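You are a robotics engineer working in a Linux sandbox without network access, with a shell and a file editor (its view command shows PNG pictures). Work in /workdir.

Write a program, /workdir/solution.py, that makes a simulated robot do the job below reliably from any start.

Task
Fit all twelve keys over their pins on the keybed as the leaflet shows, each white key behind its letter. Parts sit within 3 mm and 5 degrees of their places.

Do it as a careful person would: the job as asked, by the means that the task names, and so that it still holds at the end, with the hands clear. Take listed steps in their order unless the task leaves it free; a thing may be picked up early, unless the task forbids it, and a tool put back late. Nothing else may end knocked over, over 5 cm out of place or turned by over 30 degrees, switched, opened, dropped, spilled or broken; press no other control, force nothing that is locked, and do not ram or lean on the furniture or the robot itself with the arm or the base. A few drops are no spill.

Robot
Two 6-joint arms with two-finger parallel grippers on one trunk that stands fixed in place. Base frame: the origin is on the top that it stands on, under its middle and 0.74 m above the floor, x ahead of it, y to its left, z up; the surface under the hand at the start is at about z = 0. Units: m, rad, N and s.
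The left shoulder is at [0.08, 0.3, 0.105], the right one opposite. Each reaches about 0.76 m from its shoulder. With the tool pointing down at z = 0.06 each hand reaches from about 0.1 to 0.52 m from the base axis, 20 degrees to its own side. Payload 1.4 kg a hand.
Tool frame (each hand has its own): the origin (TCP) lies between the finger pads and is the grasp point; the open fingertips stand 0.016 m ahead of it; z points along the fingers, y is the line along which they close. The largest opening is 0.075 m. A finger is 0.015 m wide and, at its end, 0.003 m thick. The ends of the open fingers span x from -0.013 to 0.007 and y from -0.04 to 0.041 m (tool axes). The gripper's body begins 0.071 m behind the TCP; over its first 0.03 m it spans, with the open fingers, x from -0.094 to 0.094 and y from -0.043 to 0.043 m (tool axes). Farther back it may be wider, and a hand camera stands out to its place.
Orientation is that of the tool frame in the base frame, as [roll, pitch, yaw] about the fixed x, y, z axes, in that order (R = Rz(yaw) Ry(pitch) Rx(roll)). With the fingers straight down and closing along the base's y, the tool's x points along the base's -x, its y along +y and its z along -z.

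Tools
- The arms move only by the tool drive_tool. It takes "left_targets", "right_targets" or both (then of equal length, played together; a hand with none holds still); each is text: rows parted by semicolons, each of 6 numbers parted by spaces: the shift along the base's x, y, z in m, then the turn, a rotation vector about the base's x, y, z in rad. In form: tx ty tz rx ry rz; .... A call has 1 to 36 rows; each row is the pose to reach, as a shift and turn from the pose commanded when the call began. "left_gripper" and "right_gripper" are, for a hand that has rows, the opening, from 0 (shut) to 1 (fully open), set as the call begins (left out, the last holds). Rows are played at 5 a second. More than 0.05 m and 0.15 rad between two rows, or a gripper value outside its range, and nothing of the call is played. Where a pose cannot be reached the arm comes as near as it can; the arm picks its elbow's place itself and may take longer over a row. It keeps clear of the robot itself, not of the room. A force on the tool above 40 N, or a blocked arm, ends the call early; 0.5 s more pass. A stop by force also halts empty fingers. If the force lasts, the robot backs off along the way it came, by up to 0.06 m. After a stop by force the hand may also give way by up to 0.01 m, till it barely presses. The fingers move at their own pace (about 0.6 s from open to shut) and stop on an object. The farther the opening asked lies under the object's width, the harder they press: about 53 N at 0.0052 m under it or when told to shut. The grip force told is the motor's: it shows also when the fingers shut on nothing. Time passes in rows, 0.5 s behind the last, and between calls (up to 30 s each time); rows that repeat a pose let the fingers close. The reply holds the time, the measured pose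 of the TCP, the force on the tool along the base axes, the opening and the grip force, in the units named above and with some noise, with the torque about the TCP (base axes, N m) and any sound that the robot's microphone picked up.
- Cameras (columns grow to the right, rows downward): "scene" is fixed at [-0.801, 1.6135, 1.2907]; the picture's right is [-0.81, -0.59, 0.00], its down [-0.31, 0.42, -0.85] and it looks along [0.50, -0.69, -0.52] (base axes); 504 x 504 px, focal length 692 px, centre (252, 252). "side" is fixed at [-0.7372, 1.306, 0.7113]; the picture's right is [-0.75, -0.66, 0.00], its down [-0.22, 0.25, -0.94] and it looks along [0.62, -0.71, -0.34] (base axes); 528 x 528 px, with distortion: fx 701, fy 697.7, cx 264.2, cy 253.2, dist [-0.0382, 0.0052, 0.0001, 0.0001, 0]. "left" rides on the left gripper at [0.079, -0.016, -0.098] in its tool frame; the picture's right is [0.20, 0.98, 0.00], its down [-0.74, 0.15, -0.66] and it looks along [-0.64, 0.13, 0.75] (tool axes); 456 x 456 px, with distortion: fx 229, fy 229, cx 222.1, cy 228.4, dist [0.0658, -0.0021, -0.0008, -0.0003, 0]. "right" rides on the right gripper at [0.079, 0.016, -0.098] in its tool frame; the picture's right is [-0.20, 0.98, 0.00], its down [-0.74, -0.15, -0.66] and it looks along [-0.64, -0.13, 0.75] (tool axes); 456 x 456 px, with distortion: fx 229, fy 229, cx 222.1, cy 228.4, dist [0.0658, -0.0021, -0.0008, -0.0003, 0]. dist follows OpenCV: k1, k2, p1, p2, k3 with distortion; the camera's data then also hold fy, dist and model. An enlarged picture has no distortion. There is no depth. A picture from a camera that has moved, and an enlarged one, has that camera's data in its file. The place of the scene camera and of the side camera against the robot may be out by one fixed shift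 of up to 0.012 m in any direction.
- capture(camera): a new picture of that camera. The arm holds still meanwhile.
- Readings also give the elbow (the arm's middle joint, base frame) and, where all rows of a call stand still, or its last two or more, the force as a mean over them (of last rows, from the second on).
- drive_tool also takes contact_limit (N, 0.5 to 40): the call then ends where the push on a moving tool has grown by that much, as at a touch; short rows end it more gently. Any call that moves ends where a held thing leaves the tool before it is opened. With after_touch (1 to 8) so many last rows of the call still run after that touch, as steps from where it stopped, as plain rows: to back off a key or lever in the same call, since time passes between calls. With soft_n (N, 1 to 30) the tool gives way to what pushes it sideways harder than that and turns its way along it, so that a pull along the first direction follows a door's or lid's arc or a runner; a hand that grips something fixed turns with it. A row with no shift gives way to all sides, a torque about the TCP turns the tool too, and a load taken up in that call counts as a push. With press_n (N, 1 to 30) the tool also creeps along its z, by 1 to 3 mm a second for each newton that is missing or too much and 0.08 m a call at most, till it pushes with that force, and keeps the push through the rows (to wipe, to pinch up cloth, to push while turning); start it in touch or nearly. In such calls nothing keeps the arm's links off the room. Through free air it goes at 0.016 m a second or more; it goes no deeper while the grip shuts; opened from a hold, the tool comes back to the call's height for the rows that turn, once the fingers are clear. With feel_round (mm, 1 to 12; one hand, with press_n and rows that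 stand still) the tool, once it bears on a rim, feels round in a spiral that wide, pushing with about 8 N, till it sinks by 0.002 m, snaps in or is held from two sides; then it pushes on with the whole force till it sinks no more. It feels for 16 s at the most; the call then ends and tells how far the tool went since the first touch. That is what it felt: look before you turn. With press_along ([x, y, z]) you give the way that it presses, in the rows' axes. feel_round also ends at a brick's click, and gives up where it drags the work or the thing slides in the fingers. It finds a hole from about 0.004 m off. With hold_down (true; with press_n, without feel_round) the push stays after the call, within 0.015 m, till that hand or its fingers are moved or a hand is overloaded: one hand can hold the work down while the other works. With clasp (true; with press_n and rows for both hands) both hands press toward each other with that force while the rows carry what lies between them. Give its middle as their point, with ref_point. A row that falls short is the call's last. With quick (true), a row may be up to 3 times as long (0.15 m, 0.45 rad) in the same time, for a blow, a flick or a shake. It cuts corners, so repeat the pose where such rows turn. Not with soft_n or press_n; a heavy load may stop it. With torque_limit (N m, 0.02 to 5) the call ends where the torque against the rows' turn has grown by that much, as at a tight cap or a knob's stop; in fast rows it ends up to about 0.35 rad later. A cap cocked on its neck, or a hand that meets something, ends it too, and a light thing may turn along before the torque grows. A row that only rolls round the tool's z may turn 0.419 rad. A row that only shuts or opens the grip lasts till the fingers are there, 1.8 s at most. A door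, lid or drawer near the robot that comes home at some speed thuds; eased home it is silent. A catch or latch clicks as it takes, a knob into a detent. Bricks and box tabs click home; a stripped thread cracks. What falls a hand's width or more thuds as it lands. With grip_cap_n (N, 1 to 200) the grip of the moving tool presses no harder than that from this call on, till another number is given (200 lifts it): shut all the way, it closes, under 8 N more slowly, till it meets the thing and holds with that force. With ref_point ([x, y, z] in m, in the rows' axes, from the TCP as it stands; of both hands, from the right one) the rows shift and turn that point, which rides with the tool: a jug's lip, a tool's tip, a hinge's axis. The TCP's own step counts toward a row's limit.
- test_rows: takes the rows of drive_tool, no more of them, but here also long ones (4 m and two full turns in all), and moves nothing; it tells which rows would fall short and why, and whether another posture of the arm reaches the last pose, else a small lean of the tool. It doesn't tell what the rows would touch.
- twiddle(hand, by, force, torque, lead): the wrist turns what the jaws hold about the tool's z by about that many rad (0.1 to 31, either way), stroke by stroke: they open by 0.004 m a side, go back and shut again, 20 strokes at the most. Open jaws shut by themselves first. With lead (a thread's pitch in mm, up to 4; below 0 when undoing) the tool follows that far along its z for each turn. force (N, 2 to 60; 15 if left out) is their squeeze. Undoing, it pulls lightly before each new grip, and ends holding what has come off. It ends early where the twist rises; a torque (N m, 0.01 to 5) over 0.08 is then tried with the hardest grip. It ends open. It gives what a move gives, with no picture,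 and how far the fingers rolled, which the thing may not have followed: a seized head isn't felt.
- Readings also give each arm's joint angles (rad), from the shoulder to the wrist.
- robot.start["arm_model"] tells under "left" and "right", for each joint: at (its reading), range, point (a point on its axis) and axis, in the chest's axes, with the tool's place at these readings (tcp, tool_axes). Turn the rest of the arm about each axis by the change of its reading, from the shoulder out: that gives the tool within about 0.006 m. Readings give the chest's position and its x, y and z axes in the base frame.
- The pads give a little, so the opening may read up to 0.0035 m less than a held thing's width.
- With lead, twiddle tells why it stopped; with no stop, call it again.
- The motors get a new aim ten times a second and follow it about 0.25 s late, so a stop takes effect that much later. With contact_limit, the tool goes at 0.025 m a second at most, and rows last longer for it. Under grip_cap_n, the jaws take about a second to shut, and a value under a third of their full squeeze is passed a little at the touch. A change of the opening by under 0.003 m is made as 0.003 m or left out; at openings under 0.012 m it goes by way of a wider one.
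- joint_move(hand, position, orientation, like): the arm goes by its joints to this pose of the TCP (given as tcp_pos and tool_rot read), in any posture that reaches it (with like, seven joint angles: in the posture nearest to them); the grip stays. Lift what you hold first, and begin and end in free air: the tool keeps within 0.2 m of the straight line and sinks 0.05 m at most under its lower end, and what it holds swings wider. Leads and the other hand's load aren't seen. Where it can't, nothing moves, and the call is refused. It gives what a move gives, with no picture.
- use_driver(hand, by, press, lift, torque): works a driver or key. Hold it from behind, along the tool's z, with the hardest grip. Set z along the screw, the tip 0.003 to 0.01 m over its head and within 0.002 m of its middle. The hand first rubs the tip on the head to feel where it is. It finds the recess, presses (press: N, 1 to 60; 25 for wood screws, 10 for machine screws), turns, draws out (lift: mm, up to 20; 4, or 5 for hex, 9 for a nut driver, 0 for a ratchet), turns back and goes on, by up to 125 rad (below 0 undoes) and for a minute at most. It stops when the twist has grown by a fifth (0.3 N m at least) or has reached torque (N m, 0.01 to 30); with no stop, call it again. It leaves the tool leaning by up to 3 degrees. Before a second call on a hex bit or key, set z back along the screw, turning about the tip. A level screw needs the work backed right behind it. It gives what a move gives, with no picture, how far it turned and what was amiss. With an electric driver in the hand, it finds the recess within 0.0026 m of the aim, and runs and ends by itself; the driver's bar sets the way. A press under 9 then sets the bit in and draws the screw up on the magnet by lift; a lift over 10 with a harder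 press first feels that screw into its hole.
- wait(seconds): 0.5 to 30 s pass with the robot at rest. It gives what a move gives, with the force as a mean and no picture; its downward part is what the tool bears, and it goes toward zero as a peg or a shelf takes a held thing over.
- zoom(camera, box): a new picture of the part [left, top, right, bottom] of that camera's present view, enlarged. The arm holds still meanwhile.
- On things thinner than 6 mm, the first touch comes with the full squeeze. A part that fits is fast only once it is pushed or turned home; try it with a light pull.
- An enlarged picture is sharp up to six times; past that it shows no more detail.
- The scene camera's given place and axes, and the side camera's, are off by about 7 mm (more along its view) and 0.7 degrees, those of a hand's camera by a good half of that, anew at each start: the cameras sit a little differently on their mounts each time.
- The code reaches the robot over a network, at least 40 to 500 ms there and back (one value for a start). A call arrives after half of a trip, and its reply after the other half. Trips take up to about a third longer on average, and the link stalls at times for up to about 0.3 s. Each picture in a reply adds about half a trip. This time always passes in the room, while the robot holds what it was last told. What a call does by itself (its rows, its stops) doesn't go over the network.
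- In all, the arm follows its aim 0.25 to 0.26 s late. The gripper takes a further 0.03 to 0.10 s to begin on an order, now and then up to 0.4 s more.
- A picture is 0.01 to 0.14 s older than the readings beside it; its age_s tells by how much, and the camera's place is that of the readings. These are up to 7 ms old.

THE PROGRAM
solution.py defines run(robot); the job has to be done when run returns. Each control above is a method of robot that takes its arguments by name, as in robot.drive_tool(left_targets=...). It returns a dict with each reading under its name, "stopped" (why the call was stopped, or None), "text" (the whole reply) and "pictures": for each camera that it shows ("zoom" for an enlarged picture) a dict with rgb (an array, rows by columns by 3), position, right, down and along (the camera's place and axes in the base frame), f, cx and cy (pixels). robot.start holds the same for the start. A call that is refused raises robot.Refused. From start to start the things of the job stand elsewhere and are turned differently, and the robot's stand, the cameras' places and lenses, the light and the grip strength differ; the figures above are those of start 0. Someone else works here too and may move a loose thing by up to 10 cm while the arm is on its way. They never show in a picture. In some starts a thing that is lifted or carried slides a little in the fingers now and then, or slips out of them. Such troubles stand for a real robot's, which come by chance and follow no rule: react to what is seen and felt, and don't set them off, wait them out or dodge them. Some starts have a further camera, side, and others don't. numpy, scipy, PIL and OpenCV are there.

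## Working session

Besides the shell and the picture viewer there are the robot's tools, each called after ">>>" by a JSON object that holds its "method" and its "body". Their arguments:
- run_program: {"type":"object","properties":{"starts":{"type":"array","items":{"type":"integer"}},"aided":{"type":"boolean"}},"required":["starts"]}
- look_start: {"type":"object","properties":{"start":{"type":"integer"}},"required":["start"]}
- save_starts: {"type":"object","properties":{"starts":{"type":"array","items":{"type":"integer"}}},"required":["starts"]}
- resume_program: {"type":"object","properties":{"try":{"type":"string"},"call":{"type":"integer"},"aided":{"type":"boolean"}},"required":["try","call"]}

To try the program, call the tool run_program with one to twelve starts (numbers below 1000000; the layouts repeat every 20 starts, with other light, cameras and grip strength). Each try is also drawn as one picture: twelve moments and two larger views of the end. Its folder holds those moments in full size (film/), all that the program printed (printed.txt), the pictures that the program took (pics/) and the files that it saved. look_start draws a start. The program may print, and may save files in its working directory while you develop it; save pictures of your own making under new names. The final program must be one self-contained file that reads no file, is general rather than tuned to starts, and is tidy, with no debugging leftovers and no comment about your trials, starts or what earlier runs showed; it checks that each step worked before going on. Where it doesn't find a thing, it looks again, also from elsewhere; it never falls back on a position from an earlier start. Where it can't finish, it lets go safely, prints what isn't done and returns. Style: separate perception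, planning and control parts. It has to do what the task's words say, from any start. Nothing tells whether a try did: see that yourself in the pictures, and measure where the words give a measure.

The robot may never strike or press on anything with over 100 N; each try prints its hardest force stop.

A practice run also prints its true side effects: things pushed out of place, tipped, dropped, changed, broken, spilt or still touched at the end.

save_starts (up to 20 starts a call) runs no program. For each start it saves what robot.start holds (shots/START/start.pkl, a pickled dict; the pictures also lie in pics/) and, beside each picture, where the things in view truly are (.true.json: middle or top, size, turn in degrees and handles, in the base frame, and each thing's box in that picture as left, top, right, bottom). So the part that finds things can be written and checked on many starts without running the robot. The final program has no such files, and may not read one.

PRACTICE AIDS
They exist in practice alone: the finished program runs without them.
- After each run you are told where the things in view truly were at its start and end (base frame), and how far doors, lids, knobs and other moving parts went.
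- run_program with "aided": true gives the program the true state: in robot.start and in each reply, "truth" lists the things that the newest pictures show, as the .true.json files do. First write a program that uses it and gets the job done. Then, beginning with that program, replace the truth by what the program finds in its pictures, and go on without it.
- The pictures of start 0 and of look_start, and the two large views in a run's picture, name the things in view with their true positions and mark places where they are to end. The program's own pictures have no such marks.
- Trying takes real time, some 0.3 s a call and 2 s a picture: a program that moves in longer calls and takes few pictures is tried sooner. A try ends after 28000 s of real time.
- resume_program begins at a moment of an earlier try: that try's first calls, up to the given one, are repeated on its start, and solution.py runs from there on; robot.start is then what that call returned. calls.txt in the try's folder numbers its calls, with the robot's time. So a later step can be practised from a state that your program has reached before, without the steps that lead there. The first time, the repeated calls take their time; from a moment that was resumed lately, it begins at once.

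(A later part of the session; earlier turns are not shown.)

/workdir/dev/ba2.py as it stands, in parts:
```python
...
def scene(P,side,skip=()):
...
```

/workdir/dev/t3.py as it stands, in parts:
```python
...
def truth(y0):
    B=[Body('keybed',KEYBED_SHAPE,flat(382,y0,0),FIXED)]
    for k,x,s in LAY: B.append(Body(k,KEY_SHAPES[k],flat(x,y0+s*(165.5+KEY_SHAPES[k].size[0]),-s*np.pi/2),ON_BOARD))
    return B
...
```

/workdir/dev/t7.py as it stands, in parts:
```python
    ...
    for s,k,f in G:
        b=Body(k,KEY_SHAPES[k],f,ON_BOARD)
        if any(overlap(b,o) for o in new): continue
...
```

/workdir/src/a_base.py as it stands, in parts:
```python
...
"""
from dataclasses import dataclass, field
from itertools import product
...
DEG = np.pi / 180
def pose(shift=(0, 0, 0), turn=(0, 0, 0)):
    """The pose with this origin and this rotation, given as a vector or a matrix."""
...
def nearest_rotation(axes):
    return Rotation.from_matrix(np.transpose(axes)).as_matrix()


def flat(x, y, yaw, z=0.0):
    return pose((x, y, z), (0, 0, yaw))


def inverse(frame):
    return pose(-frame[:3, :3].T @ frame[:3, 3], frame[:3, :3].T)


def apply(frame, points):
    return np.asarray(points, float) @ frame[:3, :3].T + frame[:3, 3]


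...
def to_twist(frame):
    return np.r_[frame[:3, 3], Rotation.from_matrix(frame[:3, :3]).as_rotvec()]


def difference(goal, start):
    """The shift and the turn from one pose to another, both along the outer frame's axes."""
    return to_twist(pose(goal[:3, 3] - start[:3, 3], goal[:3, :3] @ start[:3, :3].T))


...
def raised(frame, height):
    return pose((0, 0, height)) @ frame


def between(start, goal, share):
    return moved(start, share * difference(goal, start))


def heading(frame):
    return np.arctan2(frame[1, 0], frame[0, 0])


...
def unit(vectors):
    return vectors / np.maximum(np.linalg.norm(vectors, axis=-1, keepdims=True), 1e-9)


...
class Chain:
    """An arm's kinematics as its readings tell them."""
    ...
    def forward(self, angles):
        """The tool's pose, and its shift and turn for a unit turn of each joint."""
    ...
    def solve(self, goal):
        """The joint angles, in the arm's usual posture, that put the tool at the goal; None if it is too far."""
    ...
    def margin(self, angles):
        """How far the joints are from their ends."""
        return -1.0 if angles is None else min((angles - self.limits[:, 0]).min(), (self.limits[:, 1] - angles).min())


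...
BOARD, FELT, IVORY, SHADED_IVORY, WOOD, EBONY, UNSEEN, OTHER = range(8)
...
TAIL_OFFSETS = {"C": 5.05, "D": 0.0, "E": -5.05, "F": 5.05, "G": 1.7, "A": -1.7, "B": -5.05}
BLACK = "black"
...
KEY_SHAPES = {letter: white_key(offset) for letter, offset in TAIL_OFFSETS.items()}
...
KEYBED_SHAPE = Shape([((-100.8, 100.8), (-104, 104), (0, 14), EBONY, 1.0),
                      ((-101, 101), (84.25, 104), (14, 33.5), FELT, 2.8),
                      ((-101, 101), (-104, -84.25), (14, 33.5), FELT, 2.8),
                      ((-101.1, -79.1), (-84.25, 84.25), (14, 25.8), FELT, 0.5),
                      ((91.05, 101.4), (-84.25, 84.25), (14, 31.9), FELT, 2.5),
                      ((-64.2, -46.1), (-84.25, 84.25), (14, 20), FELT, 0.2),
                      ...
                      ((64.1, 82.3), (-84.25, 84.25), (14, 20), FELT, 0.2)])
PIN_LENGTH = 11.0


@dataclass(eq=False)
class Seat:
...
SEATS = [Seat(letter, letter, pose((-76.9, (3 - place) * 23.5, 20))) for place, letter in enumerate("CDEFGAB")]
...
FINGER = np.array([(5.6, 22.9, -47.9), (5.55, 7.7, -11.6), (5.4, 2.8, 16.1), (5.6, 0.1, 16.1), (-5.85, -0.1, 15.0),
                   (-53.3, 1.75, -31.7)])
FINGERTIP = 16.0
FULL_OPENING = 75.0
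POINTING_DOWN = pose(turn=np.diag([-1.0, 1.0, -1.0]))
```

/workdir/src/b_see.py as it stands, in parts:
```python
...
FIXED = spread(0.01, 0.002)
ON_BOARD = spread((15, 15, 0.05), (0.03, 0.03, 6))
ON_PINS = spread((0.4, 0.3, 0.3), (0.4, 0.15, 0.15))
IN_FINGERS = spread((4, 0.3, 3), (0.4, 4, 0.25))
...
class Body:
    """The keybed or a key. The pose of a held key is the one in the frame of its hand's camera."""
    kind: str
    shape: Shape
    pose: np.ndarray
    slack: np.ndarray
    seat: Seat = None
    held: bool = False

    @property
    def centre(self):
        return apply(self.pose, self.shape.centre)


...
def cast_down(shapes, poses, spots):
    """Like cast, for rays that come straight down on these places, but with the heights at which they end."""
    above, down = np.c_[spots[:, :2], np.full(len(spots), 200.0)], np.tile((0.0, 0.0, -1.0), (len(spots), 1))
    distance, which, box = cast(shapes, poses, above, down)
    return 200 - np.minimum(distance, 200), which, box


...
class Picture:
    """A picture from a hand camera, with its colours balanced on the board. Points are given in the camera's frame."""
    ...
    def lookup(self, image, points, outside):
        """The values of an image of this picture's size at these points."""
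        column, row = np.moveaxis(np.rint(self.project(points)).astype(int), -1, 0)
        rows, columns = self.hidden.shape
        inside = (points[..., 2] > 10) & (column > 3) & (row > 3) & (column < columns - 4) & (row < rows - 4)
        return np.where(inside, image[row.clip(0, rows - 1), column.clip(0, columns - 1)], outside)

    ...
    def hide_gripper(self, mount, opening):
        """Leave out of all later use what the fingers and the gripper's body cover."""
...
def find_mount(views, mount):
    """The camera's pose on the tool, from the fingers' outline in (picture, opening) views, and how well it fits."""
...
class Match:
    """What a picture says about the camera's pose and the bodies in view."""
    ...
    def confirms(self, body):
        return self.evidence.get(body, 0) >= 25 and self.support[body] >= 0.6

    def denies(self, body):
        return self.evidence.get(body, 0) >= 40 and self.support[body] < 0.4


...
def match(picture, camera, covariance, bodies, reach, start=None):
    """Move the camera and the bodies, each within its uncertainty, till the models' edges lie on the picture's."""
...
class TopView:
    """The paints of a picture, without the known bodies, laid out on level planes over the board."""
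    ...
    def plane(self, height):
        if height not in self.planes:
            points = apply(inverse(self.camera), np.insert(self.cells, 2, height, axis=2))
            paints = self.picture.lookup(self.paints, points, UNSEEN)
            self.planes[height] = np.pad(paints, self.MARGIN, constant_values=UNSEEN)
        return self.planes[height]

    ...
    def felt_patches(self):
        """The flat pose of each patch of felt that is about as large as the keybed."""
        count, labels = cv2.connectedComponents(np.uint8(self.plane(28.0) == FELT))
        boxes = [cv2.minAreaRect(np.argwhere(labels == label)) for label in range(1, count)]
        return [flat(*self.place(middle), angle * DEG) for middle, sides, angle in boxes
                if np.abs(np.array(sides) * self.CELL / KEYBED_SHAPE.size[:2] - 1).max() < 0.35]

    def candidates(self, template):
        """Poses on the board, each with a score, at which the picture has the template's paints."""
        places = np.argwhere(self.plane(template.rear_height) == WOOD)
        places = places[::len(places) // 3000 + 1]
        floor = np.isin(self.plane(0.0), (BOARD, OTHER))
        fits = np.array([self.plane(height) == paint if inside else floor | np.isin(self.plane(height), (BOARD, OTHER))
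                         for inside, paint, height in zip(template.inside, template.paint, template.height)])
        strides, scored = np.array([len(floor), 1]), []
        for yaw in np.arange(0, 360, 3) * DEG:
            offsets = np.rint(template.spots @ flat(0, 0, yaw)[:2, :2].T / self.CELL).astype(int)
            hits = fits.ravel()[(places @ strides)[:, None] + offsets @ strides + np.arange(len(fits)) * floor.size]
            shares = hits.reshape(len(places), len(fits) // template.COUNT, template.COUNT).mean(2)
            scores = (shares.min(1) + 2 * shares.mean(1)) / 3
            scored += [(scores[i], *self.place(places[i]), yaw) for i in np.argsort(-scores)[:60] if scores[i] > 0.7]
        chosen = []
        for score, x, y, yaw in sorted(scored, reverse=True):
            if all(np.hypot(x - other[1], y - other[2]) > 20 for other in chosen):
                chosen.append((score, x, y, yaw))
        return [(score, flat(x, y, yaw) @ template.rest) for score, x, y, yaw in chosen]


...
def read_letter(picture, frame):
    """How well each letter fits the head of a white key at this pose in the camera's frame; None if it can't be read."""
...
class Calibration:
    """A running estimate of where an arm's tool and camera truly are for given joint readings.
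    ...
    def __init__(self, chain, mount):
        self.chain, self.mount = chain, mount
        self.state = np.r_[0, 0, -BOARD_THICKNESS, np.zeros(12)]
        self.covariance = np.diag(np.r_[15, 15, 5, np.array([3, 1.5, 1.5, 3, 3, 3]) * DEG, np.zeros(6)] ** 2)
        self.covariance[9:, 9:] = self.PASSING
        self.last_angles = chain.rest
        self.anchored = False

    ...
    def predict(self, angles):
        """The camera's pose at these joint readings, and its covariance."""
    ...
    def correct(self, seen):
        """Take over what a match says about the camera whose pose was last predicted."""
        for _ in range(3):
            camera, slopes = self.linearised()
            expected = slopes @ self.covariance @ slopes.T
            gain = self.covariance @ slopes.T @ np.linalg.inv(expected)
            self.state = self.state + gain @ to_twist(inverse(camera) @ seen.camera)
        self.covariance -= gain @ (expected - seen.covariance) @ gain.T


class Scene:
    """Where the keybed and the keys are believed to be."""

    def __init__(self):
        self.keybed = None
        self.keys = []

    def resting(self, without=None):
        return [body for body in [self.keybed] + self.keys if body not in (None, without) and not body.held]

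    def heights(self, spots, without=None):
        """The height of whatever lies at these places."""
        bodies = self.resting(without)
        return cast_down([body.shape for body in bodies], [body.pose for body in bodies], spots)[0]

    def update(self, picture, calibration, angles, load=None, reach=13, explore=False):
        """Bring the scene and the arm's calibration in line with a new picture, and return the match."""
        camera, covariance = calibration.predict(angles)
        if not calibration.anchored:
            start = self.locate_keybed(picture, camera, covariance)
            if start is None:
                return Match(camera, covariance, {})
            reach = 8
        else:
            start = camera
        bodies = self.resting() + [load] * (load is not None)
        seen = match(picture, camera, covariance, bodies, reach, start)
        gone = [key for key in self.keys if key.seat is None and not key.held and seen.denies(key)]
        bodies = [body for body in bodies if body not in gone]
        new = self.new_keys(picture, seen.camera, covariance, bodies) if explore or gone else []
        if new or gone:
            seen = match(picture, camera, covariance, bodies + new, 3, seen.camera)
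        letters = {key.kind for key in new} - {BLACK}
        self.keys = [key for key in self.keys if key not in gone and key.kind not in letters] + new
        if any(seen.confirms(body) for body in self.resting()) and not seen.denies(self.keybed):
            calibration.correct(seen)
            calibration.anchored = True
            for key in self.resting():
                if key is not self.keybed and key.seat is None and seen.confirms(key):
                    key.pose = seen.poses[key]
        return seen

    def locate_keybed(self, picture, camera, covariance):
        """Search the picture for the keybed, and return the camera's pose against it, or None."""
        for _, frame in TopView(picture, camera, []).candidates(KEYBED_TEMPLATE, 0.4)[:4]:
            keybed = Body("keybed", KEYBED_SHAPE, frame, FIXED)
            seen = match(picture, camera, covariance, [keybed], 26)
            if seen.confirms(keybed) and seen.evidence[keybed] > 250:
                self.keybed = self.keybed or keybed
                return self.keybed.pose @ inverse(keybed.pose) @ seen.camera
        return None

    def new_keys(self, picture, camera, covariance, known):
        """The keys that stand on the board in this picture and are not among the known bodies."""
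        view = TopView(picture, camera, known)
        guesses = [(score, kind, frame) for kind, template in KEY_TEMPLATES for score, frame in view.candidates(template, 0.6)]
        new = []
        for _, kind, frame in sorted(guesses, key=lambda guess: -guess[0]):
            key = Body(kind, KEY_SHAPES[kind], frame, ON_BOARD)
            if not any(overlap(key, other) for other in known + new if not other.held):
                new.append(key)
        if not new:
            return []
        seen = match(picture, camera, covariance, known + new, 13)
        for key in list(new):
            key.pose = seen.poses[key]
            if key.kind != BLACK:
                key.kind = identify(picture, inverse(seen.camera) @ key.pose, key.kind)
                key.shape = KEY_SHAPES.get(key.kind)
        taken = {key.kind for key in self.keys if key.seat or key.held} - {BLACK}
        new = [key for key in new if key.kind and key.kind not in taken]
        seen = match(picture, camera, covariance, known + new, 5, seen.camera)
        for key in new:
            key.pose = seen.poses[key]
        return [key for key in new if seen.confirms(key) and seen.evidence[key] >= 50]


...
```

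```bash
cd /workdir && python - <<'E'
b=open('src/b_see.py').read()
b=b[:b.index('class Scene:')]+'''class Scene:
    """Where the keybed and the keys are believed to be."""

    def __init__(self):
        self.keybed = None
        self.keys = []

    def resting(self, without=None):
        return [body for body in [self.keybed] + self.keys if body not in (None, without) and not body.held]

    def loose(self, kind):
        return [key for key in self.keys if key.kind == kind and key.seat is None and not key.held]

    def occupant(self, seat):
        return next((key for key in self.keys if key.seat is seat), None)

    def place_of(self, seat):
        return self.keybed.pose @ seat.pose

    def heights(self, spots, without=None):
        """The height of whatever lies at these places."""
        bodies = self.resting(without)
        return cast_down([body.shape for body in bodies], [body.pose for body in bodies], spots)[0]

    def update(self, picture, calibration, angles, load=None, explore=False):
        """Bring the scene and the arm's calibration in line with a new picture, and return the match."""
        camera, covariance = calibration.predict(angles)
        loads = [load] if load else []
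        seen = match(picture, camera, covariance, self.resting() + loads, 13) if calibration.anchored else None
        if seen is None or seen.denies(self.keybed):
            start = self.locate_keybed(picture, camera, covariance, calibration.anchored)
            if start is None:
                return seen or Match(camera, covariance, {})
            seen = match(picture, camera, covariance, self.resting() + loads, 13, start)
        gone = [key for key in self.resting() if key is not self.keybed and key.seat is None and seen.denies(key)]
        self.keys = [key for key in self.keys if key not in gone]
        if explore or gone:
            self.admit(self.new_keys(picture, seen, loads))
            seen = match(picture, camera, covariance, self.resting() + loads, 3, seen.camera)
        if any(seen.confirms(body) for body in self.resting()) and not seen.denies(self.keybed):
            calibration.correct(seen)
            for key in self.keys:
                if key.seat is None and seen.confirms(key):
                    key.pose = seen.poses[key]
        return seen

    def locate_keybed(self, picture, camera, covariance, trusted):
        """Search the picture for the keybed, and return the camera's pose or None.

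        A trusted camera tells where the keybed has got to; otherwise the keybed tells where the camera is.
        """
        found = []
        for patch, quarter in product(TopView(picture, camera).felt_patches(), range(4)):
            guess = Body("keybed", KEYBED_SHAPE, patch @ flat(0, 0, quarter * np.pi / 2), ON_BOARD)
            seen = match(picture, camera, covariance, [guess], 26)
            if seen.confirms(guess) and seen.evidence[guess] > 250:
                found.append((seen.support[guess], seen.poses[guess], seen.camera))
        if not found:
            return None
        _, frame, camera = max(found, key=lambda entry: entry[0])
        level = flat(*frame[:2, 3], heading(frame))
        if self.keybed is None:
            self.keybed = Body("keybed", KEYBED_SHAPE, level, FIXED)
        elif trusted:
            self.keybed.pose = level
            for key in self.keys:
                key.pose = self.place_of(key.seat) if key.seat else key.pose
        return self.keybed.pose @ inverse(frame) @ camera

    def new_keys(self, picture, seen, loads):
        """The keys that lie on the board in a matched picture and are not known to be there."""
        known = [replace(body, pose=seen.poses[body]) for body in self.resting() + loads]
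        view = TopView(picture, seen.camera, known)
        guesses = [(score, Body(template.kind, frame, ON_BOARD))
                   for template in TEMPLATES for score, frame in view.candidates(template)]
        new = []
        for _, key in sorted(guesses, key=lambda guess: -guess[0]):
            if not any(overlap(key, other) for other in known + new if not other.held):
                new.append(key)
        for reach in (13, 8):
            if new:
                fitted = match(picture, seen.camera, seen.covariance, known + new, reach)
                for key in new:
                    key.pose = fitted.poses[key]
                    key.kind = key.kind if key.kind == BLACK else identify(picture, inverse(fitted.camera) @ key.pose)
                new = [key for key in new if key.kind]
        return [key for key in new if fitted.support[key] >= 0.7 and fitted.evidence[key] >= 60]

    def admit(self, new):
        """Take in keys that have just been found. They stand for the loose ones that were seen longest ago."""
        for key in new:
            same = [other for other in self.keys if other.kind == key.kind]
            if len(same) >= sum(seat.kind == key.kind for seat in SEATS):
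                stale = [other for other in self.loose(key.kind) if other not in new]
                if not stale:
                    continue
                self.keys.remove(min(stale, key=lambda other: np.linalg.norm(other.centre - key.centre)))
            self.keys.append(key)


def overlap(key, other):
    """Whether a good part of a key's length would lie within another body."""
    spine = np.outer(np.linspace(0, 1, 20), (key.shape.size[0], 0, 0)) + (0, 0, 9)
    spine = apply(inverse(other.pose) @ key.pose, spine)
    low, high = other.shape.bounds
    return ((spine > low - 3) & (spine < high + 3))[:, :2].all(1).mean() > 0.25


def identify(picture, frame):
    """The letter on a white key at this pose in the camera's frame; None if it isn't clear."""
    ranked = sorted(((score, letter) for letter, score in (read_letter(picture, frame) or {}).items()), reverse=True)
    return ranked[0][1] if ranked and ranked[0][0] > max(0.7, ranked[1][0] + 0.05) else None


'''
b=b.replace('''    kind: str
    shape: Shape
    pose: np.ndarray
    slack: np.ndarray
    seat: Seat = None
    held: bool = False

''','''    kind: str
    pose: np.ndarray
    slack: np.ndarray
    seat: Seat = None
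    held: bool = False

    @property
    def shape(self):
        return KEY_SHAPES.get(self.kind, KEYBED_SHAPE)

''')
b=b.replace('Body("keybed", KEYBED_SHAPE, ','Body("keybed", ')
b=b.replace('''        self.covariance -= gain @ (expected - seen.covariance) @ gain.T
''','''        self.covariance -= gain @ (expected - seen.covariance) @ gain.T
        self.anchored = True
''')
b=b.replace("np.diag(np.r_[15, 15, 5,","np.diag(np.r_[20, 20, 5,")
b=b.replace('''            paints = self.picture.lookup(self.paints, points, UNSEEN)
''','''            paints = self.picture.lookup(self.paints, points, UNSEEN)
''')
b=b.replace('''        places = np.argwhere(self.plane(template.rear_height) == WOOD)
        places = places[::len(places) // 3000 + 1]
''','''        places = np.argwhere(self.plane(template.rear_height) == WOOD)
        places = places[np.linalg.norm(self.place(places) - self.camera[:2, 3], axis=1) < 1.35 * self.camera[2, 3]]
        places = places[::len(places) // 3000 + 1]
''')
open('src/b_see.py','w').write(b)
a=open('src/a_base.py').read()
a=a.replace("import dataclass, field","import dataclass, field, replace")
a=a.replace("PIN_LENGTH = 11.0\n","PIN_LENGTH = 11.0\nHOLES = {kind: np.array([(21.6, 0, 0), (150, offset, 0)]) for kind, offset in TAIL_OFFSETS.items()}\nHOLES[BLACK] = np.array([(15.6, 0, 0), (101, 0, 0)])\n")
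open('src/a_base.py','w').write(a+"\n\n")
E
sed -i "s/Body('keybed',KEYBED_SHAPE,/Body('keybed',/; s/Body(k,KEY_SHAPES\[k\],/Body(k,/" dev/t3.py dev/t7.py
cat > src/c_plan.py <<'E'
# ======================================================================================================================
# Planning
# ======================================================================================================================

LOOSE_HEIGHT = KEY_SHAPES[BLACK].size[2]
HEADROOM = 10.0
JOINT_RESERVE = 0.08
GRIP_PLACES = {True: 45.0, False: 66.0}


class Setback(Exception):
    """A step didn't work out."""


def grasp_for(kind, bite, pitch, reverse=False):
    """The tool's pose in a key's frame: the fingertips reach down its sides by the bite and lean by the pitch."""
    spot = (GRIP_PLACES[kind == BLACK], TAIL_OFFSETS.get(kind, 0.0), KEY_SHAPES[kind].size[2] - bite)
    return (pose(spot, (0, 0, np.pi * reverse)) @ pose(turn=(0, -pitch, 0)) @ POINTING_DOWN
            @ pose((-FINGER[2, 0], 0, -FINGERTIP)))


def fingertips(opening):
    """Points under the ends of the fingers, in the tool's frame."""
    sides = np.outer((1, -1), opening / 2 + np.array([0.5, 2.0, 4.0])).ravel()
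    return np.array([(x, y, z) for x, z in FINGER[[2, 4]][:, [0, 2]] for y in sides])


def finger_room(scene, tool, opening, key):
    """How far the fingers of a tool at this pose are above whatever lies beside the key."""
    tips = apply(tool, fingertips(opening))
    return (tips[:, 2] - scene.heights(tips, key)).min()


def bite_for(scene, seat):
    """How deep a key can be gripped if it is to go well down its pins before the fingers meet its neighbours."""
    room = finger_room(scene, scene.place_of(seat) @ grasp_for(seat.kind, 0, 0), 20, scene.occupant(seat))
    return float(np.clip(room + 1.5, 5.5, 10))


def lift_needed(scene, tool, carried):
    """How far a tool must be raised for its fingers, and a key (kind, pose in the tool) in them, to clear all nearby."""
    points = fingertips(30)
    if carried:
        kind, in_tool = carried
        points = np.vstack([points, apply(in_tool, np.outer(np.linspace(0, 1, 8), (KEY_SHAPES[kind].size[0], 0, 0)))])
    points = apply(tool, points)
    floor = np.full(len(points), LOOSE_HEIGHT)
    for body in scene.resting():
        low, high = body.shape.bounds
        local = apply(inverse(body.pose), points * (1, 1, 0) + (0, 0, body.centre[2]))
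        near = ((local > low - 25) & (local < high + 25)).all(1)
        floor[near] = np.maximum(floor[near], apply(body.pose, body.shape.corners)[:, 2].max())
    return max(0.0, (floor + HEADROOM - points[:, 2]).max())


def above(scene, tool, carried=None):
    return raised(tool, lift_needed(scene, tool, carried))


def route(scene, calibration, start, goal, carried):
    """Tool poses along a straight line, turning as the joints would, and raised where something is in the way."""
    ends = [calibration.angles(end) for end in (start, goal)]
    if ends[0] is None or ends[1] is None:
        raise Setback("a place is out of reach")
    turn = np.abs((ends[1] - ends[0])[[0, 5]]).sum() / 2 + np.linalg.norm(difference(goal, start)[3:]) / 2
    count = 1 + int(max(np.linalg.norm(goal[:3, 3] - start[:3, 3]) / 20, turn / 0.08))
    path = [pose(between(start, goal, share)[:3, 3], calibration.tool(ends[0] + share * (ends[1] - ends[0]))[:3, :3])
            for share in np.linspace(0, 1, count + 1)]
    lifts = [lift_needed(scene, tool, carried) for tool in path]
    return [raised(tool, max(lifts[max(0, index - 1):index + 2])) for index, tool in enumerate(path)]


def ease(calibration, tools):
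    """The least distance of the joints from their ends at these poses of the tool."""
    return min(calibration.chain.margin(calibration.angles(tool)) for tool in tools)


def viewpoint(calibration, spot, swing=0.0):
    """A pose within the arm's reach from which its camera looks down on a spot, turned aside by the swing."""
    outward = spot[:2] - calibration.chain.points[0, :2]
    yaw = np.clip(np.arctan2(outward[1], outward[0]) + swing, -1.7, 1.7)
    for short in np.arange(0, 400, 15):
        tool = flat(*spot[:2] - short * unit(outward), yaw, 110) @ pose(turn=(0, -6 * DEG, 0)) @ POINTING_DOWN
        if ease(calibration, [tool]) > JOINT_RESERVE:
            return tool
    raise Setback("a place can't be looked at")


@dataclass
class Transfer:
    """One hand takes a key with this grasp and brings it to its seat, or else to a stopover on the board."""
    side: str
    grasp: np.ndarray
    stopover: np.ndarray = None


def best_grasp(scene, calibration, kind, start, goal, bite):
    """The grasp with which this arm most easily takes a key from one pose to another, and its ease."""
    best = (None, -1.0)
    for reverse, pitch in product((False, True), np.array([8, 14, 2, 20]) * DEG):
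        grasp = grasp_for(kind, bite, pitch, reverse)
        tools = [frame @ grasp for frame in (start, goal)]
        tools += [above(scene, tool, (kind, inverse(grasp))) for tool in tools]
        value = ease(calibration, tools)
        if value > best[1]:
            best = (grasp, value)
        if value > 2 * JOINT_RESERVE:
            break
    return best


def stopovers(scene, key):
    """Free places for a key on the board round the keybed, the roomiest first."""
    length = key.shape.size[0]
    bodies = scene.resting(key)
    found = []
    for x, y, yaw in product(np.arange(-150, 51, 10), np.arange(-200, 201, 10), np.arange(-90, 91, 15) * DEG):
        frame = scene.keybed.pose @ flat(x, y, yaw) @ pose((-length / 2, 0, 0))
        spine = apply(frame, np.outer(np.linspace(0, 1, 16), (length, 0, 0)))
        if not scene.on_board(spine):
            continue
        room = np.inf
        for body in bodies:
            low, high = body.shape.bounds
            local = apply(inverse(body.pose), spine * (1, 1, 0) + (0, 0, body.centre[2]))
            room = min(room, np.linalg.norm(local - local.clip(low, high), axis=1).min())
        if room > 24:
            found.append((min(room, 34) - abs(yaw), frame))
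    return [frame for _, frame in sorted(found, key=lambda entry: -entry[0])]


def plan_transfer(scene, calibrations, key, seat):
    """The next move of a key on its way to a seat."""
    place, bite = scene.place_of(seat), bite_for(scene, seat)

    def choose(start, goal, depth):
        options = [(*best_grasp(scene, calibration, key.kind, start, goal, depth), side)
                   for side, calibration in calibrations.items()]
        grasp, value, side = max(options, key=lambda option: option[1])
        return Transfer(side, grasp) if value > JOINT_RESERVE else None

    direct = choose(key.pose, place, bite)
    if direct:
        return direct
    for stopover in stopovers(scene, key)[:150]:
        first = choose(stopover, place, bite) and choose(key.pose, stopover, 10)
        if first:
            return replace(first, stopover=stopover)
    raise Setback(f"no hand can bring key {seat.name} to its seat")


E
python - <<'E'
b=open('/workdir/src/b_see.py').read()
b=b.replace('''    def heights(self, spots, without=None):''','''    def on_board(self, points):
        """Whether these points lie over the part of the board on which things have been seen to rest."""
        return all(cv2.pointPolygonTest(self.ground, (x, y), True) > -25 for x, y in points[[0, -1], :2])

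    def heights(self, spots, without=None):''')
b=b.replace('''        self.keybed = None
        self.keys = []
''','''        self.keybed = None
        self.keys = []
        self.ground = np.zeros((0, 2), np.float32)
''')
b=b.replace('''                    key.pose = seen.poses[key]
        return seen
''','''                    key.pose = seen.poses[key]
            if explore:
                corners = [apply(body.pose, body.shape.corners)[:, :2] for body in self.resting()]
                self.ground = cv2.convexHull(np.float32(np.vstack([self.ground] + corners)))[:, 0]
        return seen
''')
open('/workdir/src/b_see.py','w').write(b)
E
cat > src/d_control.py <<'E'
# ======================================================================================================================
# Control
# ======================================================================================================================

TOUCH = 14.0


class Arm:
    """An arm with its gripper and its camera. Poses of the tool are its true ones, as far as they are known."""

    def __init__(self, robot, side, scene):
        self.robot, self.side, self.scene = robot, side, scene
        self.chain = Chain(robot.start, side)
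        self.read(robot.start)
        self.command = self.reading
        shot = robot.start["pictures"][side]
        self.nominal_mount = inverse(self.reading) @ self.camera_reading(shot)
        self.mount, _ = find_mount([(Picture(shot), self.opening)], self.nominal_mount)
        self.calibration = Calibration(self.chain, self.mount)
        self.load = None

    @staticmethod
    def camera_reading(shot):
        return pose(np.array(shot["position"]) * 1000, nearest_rotation([shot["right"], shot["down"], shot["along"]]))

    def read(self, reply):
        turn = Rotation.from_euler("xyz", reply[f"{self.side}_tool_rot"]).as_matrix()
        self.reading = pose(np.array(reply[f"{self.side}_tcp_pos"]) * 1000, turn)
        self.opening = reply[f"{self.side}_opening"] * 1000

    @property
    def angles(self):
        return self.chain.solve(self.reading)

    @property
    def tool(self):
        return self.calibration.tool(self.angles)

    @property
    def carried(self):
        """The held key's kind and its pose in the tool's frame."""
        return self.load and (self.load.kind, self.mount @ self.load.pose)

    def look(self, explore=False):
        shot = self.robot.capture(camera=self.side)["pictures"][self.side]
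        self.reading = self.camera_reading(shot) @ inverse(self.nominal_mount)
        picture = Picture(shot)
        picture.hide_gripper(self.mount, self.opening)
        return self.scene.update(picture, self.calibration, self.angles, self.load, explore)

    def play(self, readings, opening=None, **options):
        """Drive through poses given as the arm reads them, and return whether it got to the end unhindered."""
        rows = [difference(reading, self.command) / (1000, 1000, 1000, 1, 1, 1) for reading in readings]
        options[f"{self.side}_targets"] = "; ".join(" ".join(f"{value:.5f}" for value in row) for row in rows)
        if opening is not None:
            options[f"{self.side}_gripper"] = opening / FULL_OPENING
        reply = self.robot.drive_tool(**options)
        self.read(reply)
        through = not reply["stopped"] and not any("out of reach" in name for name in reply)
        self.command = between(readings[-1], self.reading, 0.4) if through else self.reading
        return through

    def follow(self, path, stride=30.0, opening=None, **options):
        """Move the tool through these poses, by at most the stride in a row."""
        readings = [self.command]
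        for tool in path:
            angles = self.calibration.angles(tool)
            if angles is None:
                raise Setback("a place is out of reach")
            start, goal = readings[-1], self.chain.forward(angles)[0]
            step = difference(goal, start)
            count = 1 + int(max(np.linalg.norm(step[:3]) / stride, np.linalg.norm(step[3:]) / 0.13))
            readings += [between(start, goal, (row + 1) / count) for row in range(count)]
        readings = readings[1:] + readings[-1:]
        return all(self.play(readings[first:first + 20], opening, **options) for first in range(0, len(readings), 20))

    def rise(self, height):
        return self.follow([raised(self.tool, height)], stride=8.0)

    def lower(self, goal, stride=4.0):
        """Move gently to a pose nearby, and stop at a touch."""
        return self.follow([goal], stride, contact_limit=TOUCH)

    def travel(self, goal, opening=None):
        """Go up clear of everything, and over to the goal or as near above it as is clear."""
        lift = lift_needed(self.scene, self.tool, self.carried)
        if lift > 3:
            self.rise(lift)
        if not self.follow(route(self.scene, self.calibration, self.tool, goal, self.carried)[1:], opening=opening):
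            raise Setback(f"the {self.side} arm didn't get through")

    def set_fingers(self, opening):
        self.play([self.command] * 4, opening)

    def park(self):
        """Withdraw to a place in front of the arm's own shoulder, out of the other arm's way."""
        place = pose(self.chain.points[0] * (1, 1.1, 0) + (250, 0, 125)) @ POINTING_DOWN
        if np.linalg.norm(self.tool[:3, 3] - place[:3, 3]) > 40:
            self.travel(place)


E
cat > src/e_job.py <<'E'
# ======================================================================================================================
# The job
# ======================================================================================================================

PICK_OPENING = 32.0
RELEASE_OPENING = 18.0


def hole_errors(kind, frame, place):
    """From a key's two holes to where they are when it lies at the place, in the place's axes."""
    return HOLES[kind] - apply(inverse(place) @ frame, HOLES[kind])


def squared_in_fingers(kind, in_tool):
    """Where a key that stood between the fingers is once they have shut on it."""
    twist = to_twist(inverse(POINTING_DOWN) @ in_tool)
    side = 1 if (inverse(POINTING_DOWN) @ in_tool)[0, 0] > 0 else -1
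    axis = unit(in_tool[:3, 0] * (1, 0, 1))
    across = np.array([0.0, side, 0.0])
    return pose(in_tool[:3, 3] * (1, 0, 1) - across * TAIL_OFFSETS.get(kind, 0.0), np.c_[axis, across, np.cross(axis, across)])


class Job:
    def __init__(self, robot):
        self.scene = Scene()
        self.arms = {side: Arm(robot, side, self.scene) for side in ("left", "right")}

    def call(self, side):
        """The arm of this side, with the other one out of its way."""
        for arm in self.arms.values():
            if arm.side != side:
                arm.park()
        return self.arms[side]

    def nearest_side(self, spot):
        return min(self.arms, key=lambda side: np.linalg.norm(self.arms[side].chain.points[0, :2] - spot[:2]))

    def view(self, side, spot, swing=0.0):
        arm = self.call(side)
        arm.travel(viewpoint(arm.calibration, np.array(spot, float), swing), opening=0)
        return arm.look(explore=True)

    def get_bearings(self):
        """Have each hand find the keybed, and then the keys on its side of it."""
        for side, sign in (("left", 1), ("right", -1)):
            calibration = self.arms[side].calibration
            for x, y in product((320, 260, 400), (70, 0, 150, -70)):
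                spot = (x, sign * y) if self.scene.keybed is None else self.scene.keybed.centre[:2] + (x - 370, y - 70)
                self.view(side, spot, sign * 0.3)
                if calibration.anchored:
                    break
            else:
                raise Setback(f"the {side} camera doesn't find the keybed")
            for x in (-110, -10, 90):
                self.view(side, apply(self.scene.keybed.pose, (x, sign * 240, 0)))

    def find(self, seat):
        """A loose key for this seat."""
        spots = product((0.0, 0.9, -0.9), (240, -240, 140, -140, 340, -340, 0), (-10, -110, 90))
        for swing, y, x in spots:
            keys = self.scene.loose(seat.kind)
            if keys:
                return min(keys, key=lambda key: np.linalg.norm(key.centre - self.scene.place_of(seat)[:3, 3]))
            spot = apply(self.scene.keybed.pose, (x, y, 0))
            self.view(self.nearest_side(spot), spot, swing)
        raise Setback(f"key {seat.name} isn't to be found")

    def pick(self, arm, key, grasp):
        arm.travel(key.pose @ grasp, PICK_OPENING)
        for _ in range(5):
            before = key.centre
            if not arm.look().confirms(key) or np.linalg.norm(key.centre - before) > 15:
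                raise Setback("the key isn't where it was")
            miss = difference(key.pose @ grasp, arm.tool)
            if np.linalg.norm(miss[:2]) > 5 or np.linalg.norm(miss[3:]) > 3 * DEG:
                arm.travel(key.pose @ grasp)
            elif abs(miss[2]) > 1.2 or np.linalg.norm(miss[:2]) > 2.5:
                if not arm.lower(key.pose @ grasp, 5.0):
                    raise Setback("the fingers met something beside the key")
            else:
                break
        else:
            raise Setback("the hand doesn't settle at the key")
        in_tool = squared_in_fingers(key.kind, inverse(arm.tool) @ key.pose)
        arm.set_fingers(0)
        if not 7 < arm.opening < 14:
            raise Setback("the fingers didn't shut on the key")
        key.pose, key.slack, key.seat, key.held, arm.load = inverse(arm.mount) @ in_tool, IN_FINGERS, None, True, key

    def held_pose(self, arm):
        """Look where the held key is."""
        seen = arm.look()
        if not seen.confirms(arm.load):
            raise Setback("the key isn't in the fingers as it was")
        return seen.camera @ arm.load.pose

    def tool_for(self, arm, frame):
        return frame @ inverse(arm.carried[1])

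    def release(self, arm, opening):
        key = arm.load
        key.pose, key.slack, key.held, arm.load = arm.tool @ arm.carried[1], ON_BOARD, False, None
        arm.set_fingers(opening)
        return key

    def lay_down(self, arm, place):
        arm.travel(self.tool_for(arm, place))
        self.held_pose(arm)
        arm.lower(self.tool_for(arm, raised(place, -1.0)))
        key = self.release(arm, 26)
        key.pose = flat(*key.pose[:2, 3], heading(key.pose))
        arm.rise(lift_needed(self.scene, arm.tool, None))

    def align(self, arm, goal, tolerance):
        """Bring the held key to a pose by sight."""
        for _ in range(8):
            errors = hole_errors(arm.load.kind, self.held_pose(arm), goal)
            if np.linalg.norm(errors[:, :2], axis=1).max() < tolerance and np.abs(errors[:, 2]).max() < 2:
                return
            tool = self.tool_for(arm, goal)
            arm.follow([raised(tool, 4)] * int(errors[:, 2].mean() > -3) + [tool], 3.0, contact_limit=TOUCH)

    def insert(self, arm, seat):
        kind, place = seat.kind, self.scene.place_of(seat)
        arm.travel(self.tool_for(arm, place))
        for attempt in range(4):
            self.align(arm, raised(place, 24), 1.0)
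            self.align(arm, raised(place, PIN_LENGTH + 3), 0.6)
            seated = self.tool_for(arm, place)
            stop = max(-1.0, 1.0 - finger_room(self.scene, seated, RELEASE_OPENING + 2, None))
            arm.lower(raised(seated, stop), 2.5)
            errors = hole_errors(kind, self.held_pose(arm), place)
            if -errors[:, 2].min() < PIN_LENGTH - 3:
                key = self.release(arm, RELEASE_OPENING)
                key.pose, key.slack, key.seat = place, ON_PINS, seat
                arm.rise(lift_needed(self.scene, arm.tool, None))
                arm.look()
                return
            arm.rise(24 + errors[:, 2].max())
        raise Setback("the key doesn't go over its pins")

    def fill(self, seat):
        for _ in range(4):
            try:
                key = self.find(seat)
                transfer = plan_transfer(self.scene, {side: arm.calibration for side, arm in self.arms.items()}, key, seat)
                arm = self.call(transfer.side)
                self.pick(arm, key, transfer.grasp)
                if transfer.stopover is None:
                    return self.insert(arm, seat)
                self.lay_down(arm, transfer.stopover)
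            except Setback as setback:
                print(f"Key {seat.name}: {setback}.")
                if any(arm.load for arm in self.arms.values()):
                    raise

    def run(self):
        self.get_bearings()
        for seat in SEATS:
            self.fill(seat)
        for arm in self.arms.values():
            arm.park()


def run(robot):
    Job(robot).run()
E
cat > src/z_debug.py <<'E'


# ---- debug ----
import pickle, time, traceback, copy
LOG = []; T0 = [0.0]; NCALL = [0]
def _f(v, n=1): return '(' + ' '.join(f'{x:.{n}f}' for x in np.ravel(v)) + ')'
def _d(t): return _f(np.asarray(t) * [1, 1, 1, 1 / DEG, 1 / DEG, 1 / DEG])
def P(*a): LOG.append(dict(kind='text', text=' '.join(str(x) for x in a), n=NCALL[0]))
_print = print
def print(*a):
    P('PRINT', *a); _print(f'[{NCALL[0]}]', *a)
class Spy:
    def __init__(s, r): s.r = r; s.start = r.start; s.Refused = r.Refused; s.last = None
    def __getattr__(s, name):
        def call(**k):
            NCALL[0] += 1; rep = getattr(s.r, name)(**k); s.last = rep
            if name == 'drive_tool':
                h = 'left' if 'left_targets' in k else 'right'; rows = k[h + '_targets'].split(';')
                odd = [str(v)[:90] for kk, v in rep.items() if 'reach' in kk or 'sound' in kk or 'hear' in kk]
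                P('   drive', h[0], len(rows), _d(np.array(rows[-1].split(), float) * [1000, 1000, 1000, 1, 1, 1]), {kk: v for kk, v in k.items() if 'targets' not in kk} or '', 'F', _f(rep[h + '_wrist_force'], 0), 'op', round(rep[h + '_opening'] * 1000, 1), 't', rep['time_s'], rep['stopped'] or '', odd or '')
            return rep
        return call
_look = Arm.look
def look(s, explore=False):
    before = list(s.scene.keys); pred = s.tool @ s.mount; t = time.time(); prior = [copy.copy(b) for b in s.scene.resting() + [s.load] * bool(s.load)]; cal = copy.deepcopy(s.calibration)
    m = _look(s, explore)
    shot = s.robot.last['pictures'][s.side]
    bodies = [replace(b, pose=m.poses[b]) for b in m.poses]
    LOG.append(dict(kind='pic', n=NCALL[0], side=s.side, shot={**shot, 'rgb': cv2.imencode('.png', np.asarray(shot['rgb']))[1]}, mount=s.mount, op=s.opening, cam=m.camera, angles=s.angles,
                    cal=(cal.state, cal.covariance, cal.last_angles, cal.anchored), truth=s.robot.last.get('truth'),
                    prior=[(b.kind, b.pose, b.slack, b.seat and b.seat.name, b.held) for b in prior], bodies=[(b.kind, b.pose, b.slack, b.seat and b.seat.name, b.held) for b in bodies]))
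    P('  look', s.side[0], '%.1fs' % (time.time() - t), _d(difference(m.camera, pred)), ' '.join('%s%s:%d/%.2f' % ('*' if b.held else '' if b in before or b.kind == 'keybed' else '+', b.kind[:2], m.evidence[b], m.support[b]) for b in m.support if m.evidence[b] > 20 and (b.held or b not in before or m.support[b] < .7 or explore)),
      ('GONE ' + str([k.kind for k in before if k not in s.scene.keys])) * any(k not in s.scene.keys for k in before),
      ('hand ' + _d(to_twist(inverse(POINTING_DOWN) @ s.mount @ m.poses[s.load]))) if s.load and s.load in m.poses else '')
    return m
Arm.look = look
_he = hole_errors
def hole_errors(kind, frame, place):
    e = _he(kind, frame, place); P('    holes off', _f(-e[0], 2), _f(-e[1], 2)); return e
def _trace(cls, name):
    f = getattr(cls, name)
    def g(s, *a, **k):
        P(name.upper(), *[x.side if isinstance(x, Arm) else x.name if isinstance(x, Seat) else x.kind + _f(x.centre, 0) if isinstance(x, Body) else _f(x[:3, 3], 0) if isinstance(x, np.ndarray) and x.ndim == 2 else x for x in a]); r = f(s, *a, **k); return r
    setattr(cls, name, g)
for _n in [n for n in vars(Job) if n in 'view fill pick lay_down insert align release recover press check inspect put_away search'.split()]: _trace(Job, _n)
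_run = run
def run(robot):
    try: _run(Spy(robot))
    except Exception: print(traceback.format_exc()[-900:])
    finally:
        pickle.dump(dict(log=LOG, start={k: v for k, v in robot.start.items()}), open('log.pkl', 'wb'))
        open('log.txt', 'w').write('\n'.join(f"{e['n']:4d} {e['text']}" for e in LOG if e['kind'] == 'text'))
        _print('calls', NCALL[0])
E
cat > build.sh <<'E'
#!/bin/bash
# build.sh [dev]: join the parts into solution.py
cd /workdir; cat src/[a-y]_*.py > solution.py
[ "$1" = dev ] && cat src/z_debug.py >> solution.py
[ -n "$2" ] && cat $2 >> solution.py
python -m py_compile solution.py && wc -l solution.py
E
chmod +x build.sh; ./build.sh dev
cat > dev/t9.py <<'E'
exec(open('dev/t3.py').read().split("if __name__")[0])
st=pickle.load(open('shots/1/start.pkl','rb'))
for y0 in (70,120):
  sc=Scene(); B=truth(y0); sc.keybed=B[0]; sc.keys=B[1:]
  sc.ground=cv2.convexHull(np.float32(np.vstack([apply(b.pose,b.shape.corners)[:,:2] for b in B])))[:,0]
  cals={h:Calibration(Chain(st,h),np.eye(4)) for h in('left','right')}
  for seat in SEATS:
    key=min(sc.loose(seat.kind),key=lambda k:np.linalg.norm(k.centre-sc.place_of(seat)[:3,3]))
    while 1:
        t=time.time(); tr=plan_transfer(sc,cals,key,seat); goal=sc.place_of(seat) if tr.stopover is None else tr.stopover
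        c=cals[tr.side]; car=(key.kind,inverse(tr.grasp)); a=key.pose@tr.grasp; key.held=True
        r=route(sc,c,above(sc,a,car),goal@tr.grasp,car); key.held=False
        print(seat.name,key.centre.round(),tr.side,'pitch %.0f'%(np.arcsin(tr.grasp[0,2])/DEG),'bite %.1f'%bite_for(sc,seat),None if tr.stopover is None else (goal[:2,3].round(),round(heading(goal)/DEG)),'ease %.2f %.2f route %.2f'%(ease(c,[r[0]]),ease(c,[r[-1]]),ease(c,r)),len(r),'%.1fs'%(time.time()-t))
        key.pose=goal
        if tr.stopover is None: key.seat=seat; break
E
python dev/t9.py
```

```text
1268 solution.py
C [385. 318.  10.] left pitch 8 bite 7.9 None ease 0.33 0.43 route 0.33 27 0.3s
D [ 330. -178.   10.] right pitch -8 bite 10.0 (array([232., 112.]), -90) ease 0.19 0.38 route 0.19 41 4.0s
D [232.  30.  10.] left pitch 8 bite 10.0 None ease 0.48 0.39 route 0.39 21 0.3s
E [220. 318.  10.] left pitch 8 bite 10.0 None ease 0.26 0.36 route 0.26 29 0.4s
F [ 440. -178.   10.] right pitch 20 bite 5.5 None ease 0.34 0.21 route 0.20 29 0.4s
G [495. 318.  10.] left pitch 2 bite 10.0 None ease 0.16 0.17 route 0.16 29 0.3s
A [330. 318.  10.] left pitch 8 bite 10.0 None ease 0.37 0.25 route 0.25 30 0.3s
B [ 275. -178.   10.] right pitch 8 bite 7.9 None ease 0.43 0.21 route 0.21 23 0.3s
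C sharp [275. 294.  16.] left pitch 8 bite 10.0 None ease 0.31 0.32 route 0.31 26 0.4s
D sharp [440. 294.  16.] left pitch 8 bite 10.0 None ease 0.24 0.24 route 0.18 27 0.4s
F sharp [ 385. -154.   16.] right pitch 20 bite 10.0 None ease 0.41 0.14 route 0.14 27 0.4s
G sharp [ 220. -154.   16.] right pitch 20 bite 10.0 None ease 0.48 0.22 route 0.22 23 0.3s
A sharp [ 495. -154.   16.] right pitch 20 bite 10.0 None ease 0.16 0.31 route 0.14 27 0.4s
C [385. 368.  10.] left pitch 8 bite 7.9 None ease 0.30 0.46 route 0.30 27 0.3s
D [ 330. -128.   10.] right pitch -2 bite 10.0 (array([242., 152.]), -90) ease 0.09 0.08 route 0.08 41 11.8s
D [242.  70.  10.] left pitch 8 bite 10.0 None ease 0.48 0.43 route 0.43 21 0.2s
E [220. 368.  10.] left pitch 2 bite 10.0 None ease 0.23 0.29 route 0.23 30 0.3s
F [ 440. -128.   10.] right pitch -8 bite 5.5 (array([232., 162.]), -90) ease 0.15 0.25 route 0.15 41 4.4s
F [232.  80.  10.] left pitch 8 bite 5.5 None ease 0.47 0.38 route 0.38 21 0.3s
G [495. 368.  10.] left pitch 2 bite 10.0 None ease 0.15 0.25 route 0.15 29 0.5s
A [330. 368.  10.] left pitch 8 bite 10.0 None ease 0.26 0.34 route 0.26 31 0.3s
B [ 275. -128.   10.] right pitch 14 bite 7.9 None ease 0.51 0.20 route 0.20 23 0.2s
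C sharp [275. 344.  16.] left pitch 8 bite 10.0 None ease 0.29 0.36 route 0.29 27 0.4s
D sharp [440. 344.  16.] left pitch 8 bite 10.0 None ease 0.22 0.29 route 0.19 27 0.4s
F sharp [ 385. -104.   16.] right pitch 8 bite 10.0 (array([254., -20.]), 0) ease 0.31 0.34 route 0.29 24 34.3s
F sharp [312. -20.  16.] left pitch 8 bite 10.0 None ease 0.26 0.30 route 0.26 10 0.2s
G sharp [ 220. -104.   16.] right pitch 8 bite 10.0 (array([194., -80.]), 0) ease 0.43 0.43 route 0.42 21 7.1s
G sharp [252. -80.  16.] left pitch 8 bite 10.0 None ease 0.19 0.21 route 0.19 13 0.2s
A sharp [ 495. -104.   16.] right pitch 20 bite 10.0 None ease 0.13 0.08 route -0.09 27 0.6s
```

>>> {"method": "run_program", "body": {"starts": [1]}}

```text
start 1: the program ran to its end; ended at 178 s after 87 calls; force stops 0; side effects: keys d is still touched; picture: runs/008_start1/film.png
truly, at the start (base frame, m): white piano key middle [0.385, 0.318, 0.022], turned -180.0 degrees; white piano key middle [0.33, -0.178, 0.022], turned 0.0 degrees; white piano key middle [0.22, 0.318, 0.022], turned -180.0 degrees; white piano key middle [0.44, -0.178, 0.022], turned 0.0 degrees; white piano key middle [0.495, 0.318, 0.022], turned -180.0 degrees; white piano key middle [0.33, 0.318, 0.022], turned -180.0 degrees; white piano key middle [0.275, -0.178, 0.022], turned 0.0 degrees; black piano key middle [0.275, 0.293, 0.028], turned -180.0 degrees; black piano key middle [0.44, 0.293, 0.028], turned -180.0 degrees; black piano key middle [0.22, -0.153, 0.028], turned 0.0 degrees; black piano key middle [0.385, -0.153, 0.028], turned 0.0 degrees; black piano key middle [0.495, -0.153, 0.028], turned 0.0 degrees; keybed frame middle [0.382, 0.07, 0.03], turned -90.0 degrees; keybed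 kit board middle [0.345, 0.07, 0.006], turned -90.0 degrees; keybed leaflet middle [0.63, 0.098, 0.133], turned -90.0 degrees; address label middle [0.32, -0.66, 0.075], turned -90.0 degrees
truly, at the end (base frame, m): white piano key middle [0.387, 0.14, 0.044], turned -90.0 degrees; white piano key middle [0.392, 0.115, 0.077], turned -91.0 degrees; white piano key middle [0.22, 0.317, 0.022], turned -180.0 degrees; white piano key middle [0.44, -0.178, 0.022], turned 0.0 degrees; white piano key middle [0.495, 0.318, 0.022], turned -180.0 degrees; white piano key middle [0.33, 0.317, 0.022], turned -180.0 degrees; white piano key middle [0.275, -0.178, 0.022], turned 0.0 degrees; black piano key middle [0.275, 0.293, 0.028], turned -180.0 degrees; black piano key middle [0.44, 0.293, 0.028], turned -180.0 degrees; black piano key middle [0.22, -0.153, 0.028], turned 0.0 degrees; black piano key middle [0.385, -0.153, 0.028], turned 0.0 degrees; black piano key middle [0.495, -0.153, 0.028], turned 0.0 degrees; keybed frame middle [0.382, 0.07, 0.03], turned -90.0 degrees; keybed kit board middle [0.345, 0.07, 0.006], turned -90.0 degrees; keybed leaflet middle [0.63, 0.098, 0.133], turned -90.0 degrees; address label middle [0.32, -0.66, 0.075], turned -90.0 degrees
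[87] Key D: the key isn't in the fingers as it was.
[87] ^^^^^^^^^^^^^^^^^^^^^^^^^^^^^
  File "solution.py", line 1258, in g
    P(name.upper(), *[x.side if isinstance(x, Arm) else x.name if isinstance(x, Seat) else x.kind + _f(x.centre, 0) if isinstance(x, Body) else _f(x[:3, 3], 0) if isinstance(x, np.ndarray) and x.ndim == 2 else x for x in a]); r = f(s, *a, **k); return r
                                                                                                                                                                                                                                      ~^^^^^^^^^^^^
  File "solution.py", line 1166, in align
    errors = hole_errors(arm.load.kind, self.held_pose(arm), goal)
                                        ~~~~~~~~~~~~~~^^^^^
  File "solution.py", line 1143, in held_pose
    raise Setback("the key isn't in the fingers as it was")
<run_path>.Setback: the key isn't in the fingers as it was

calls 87
```

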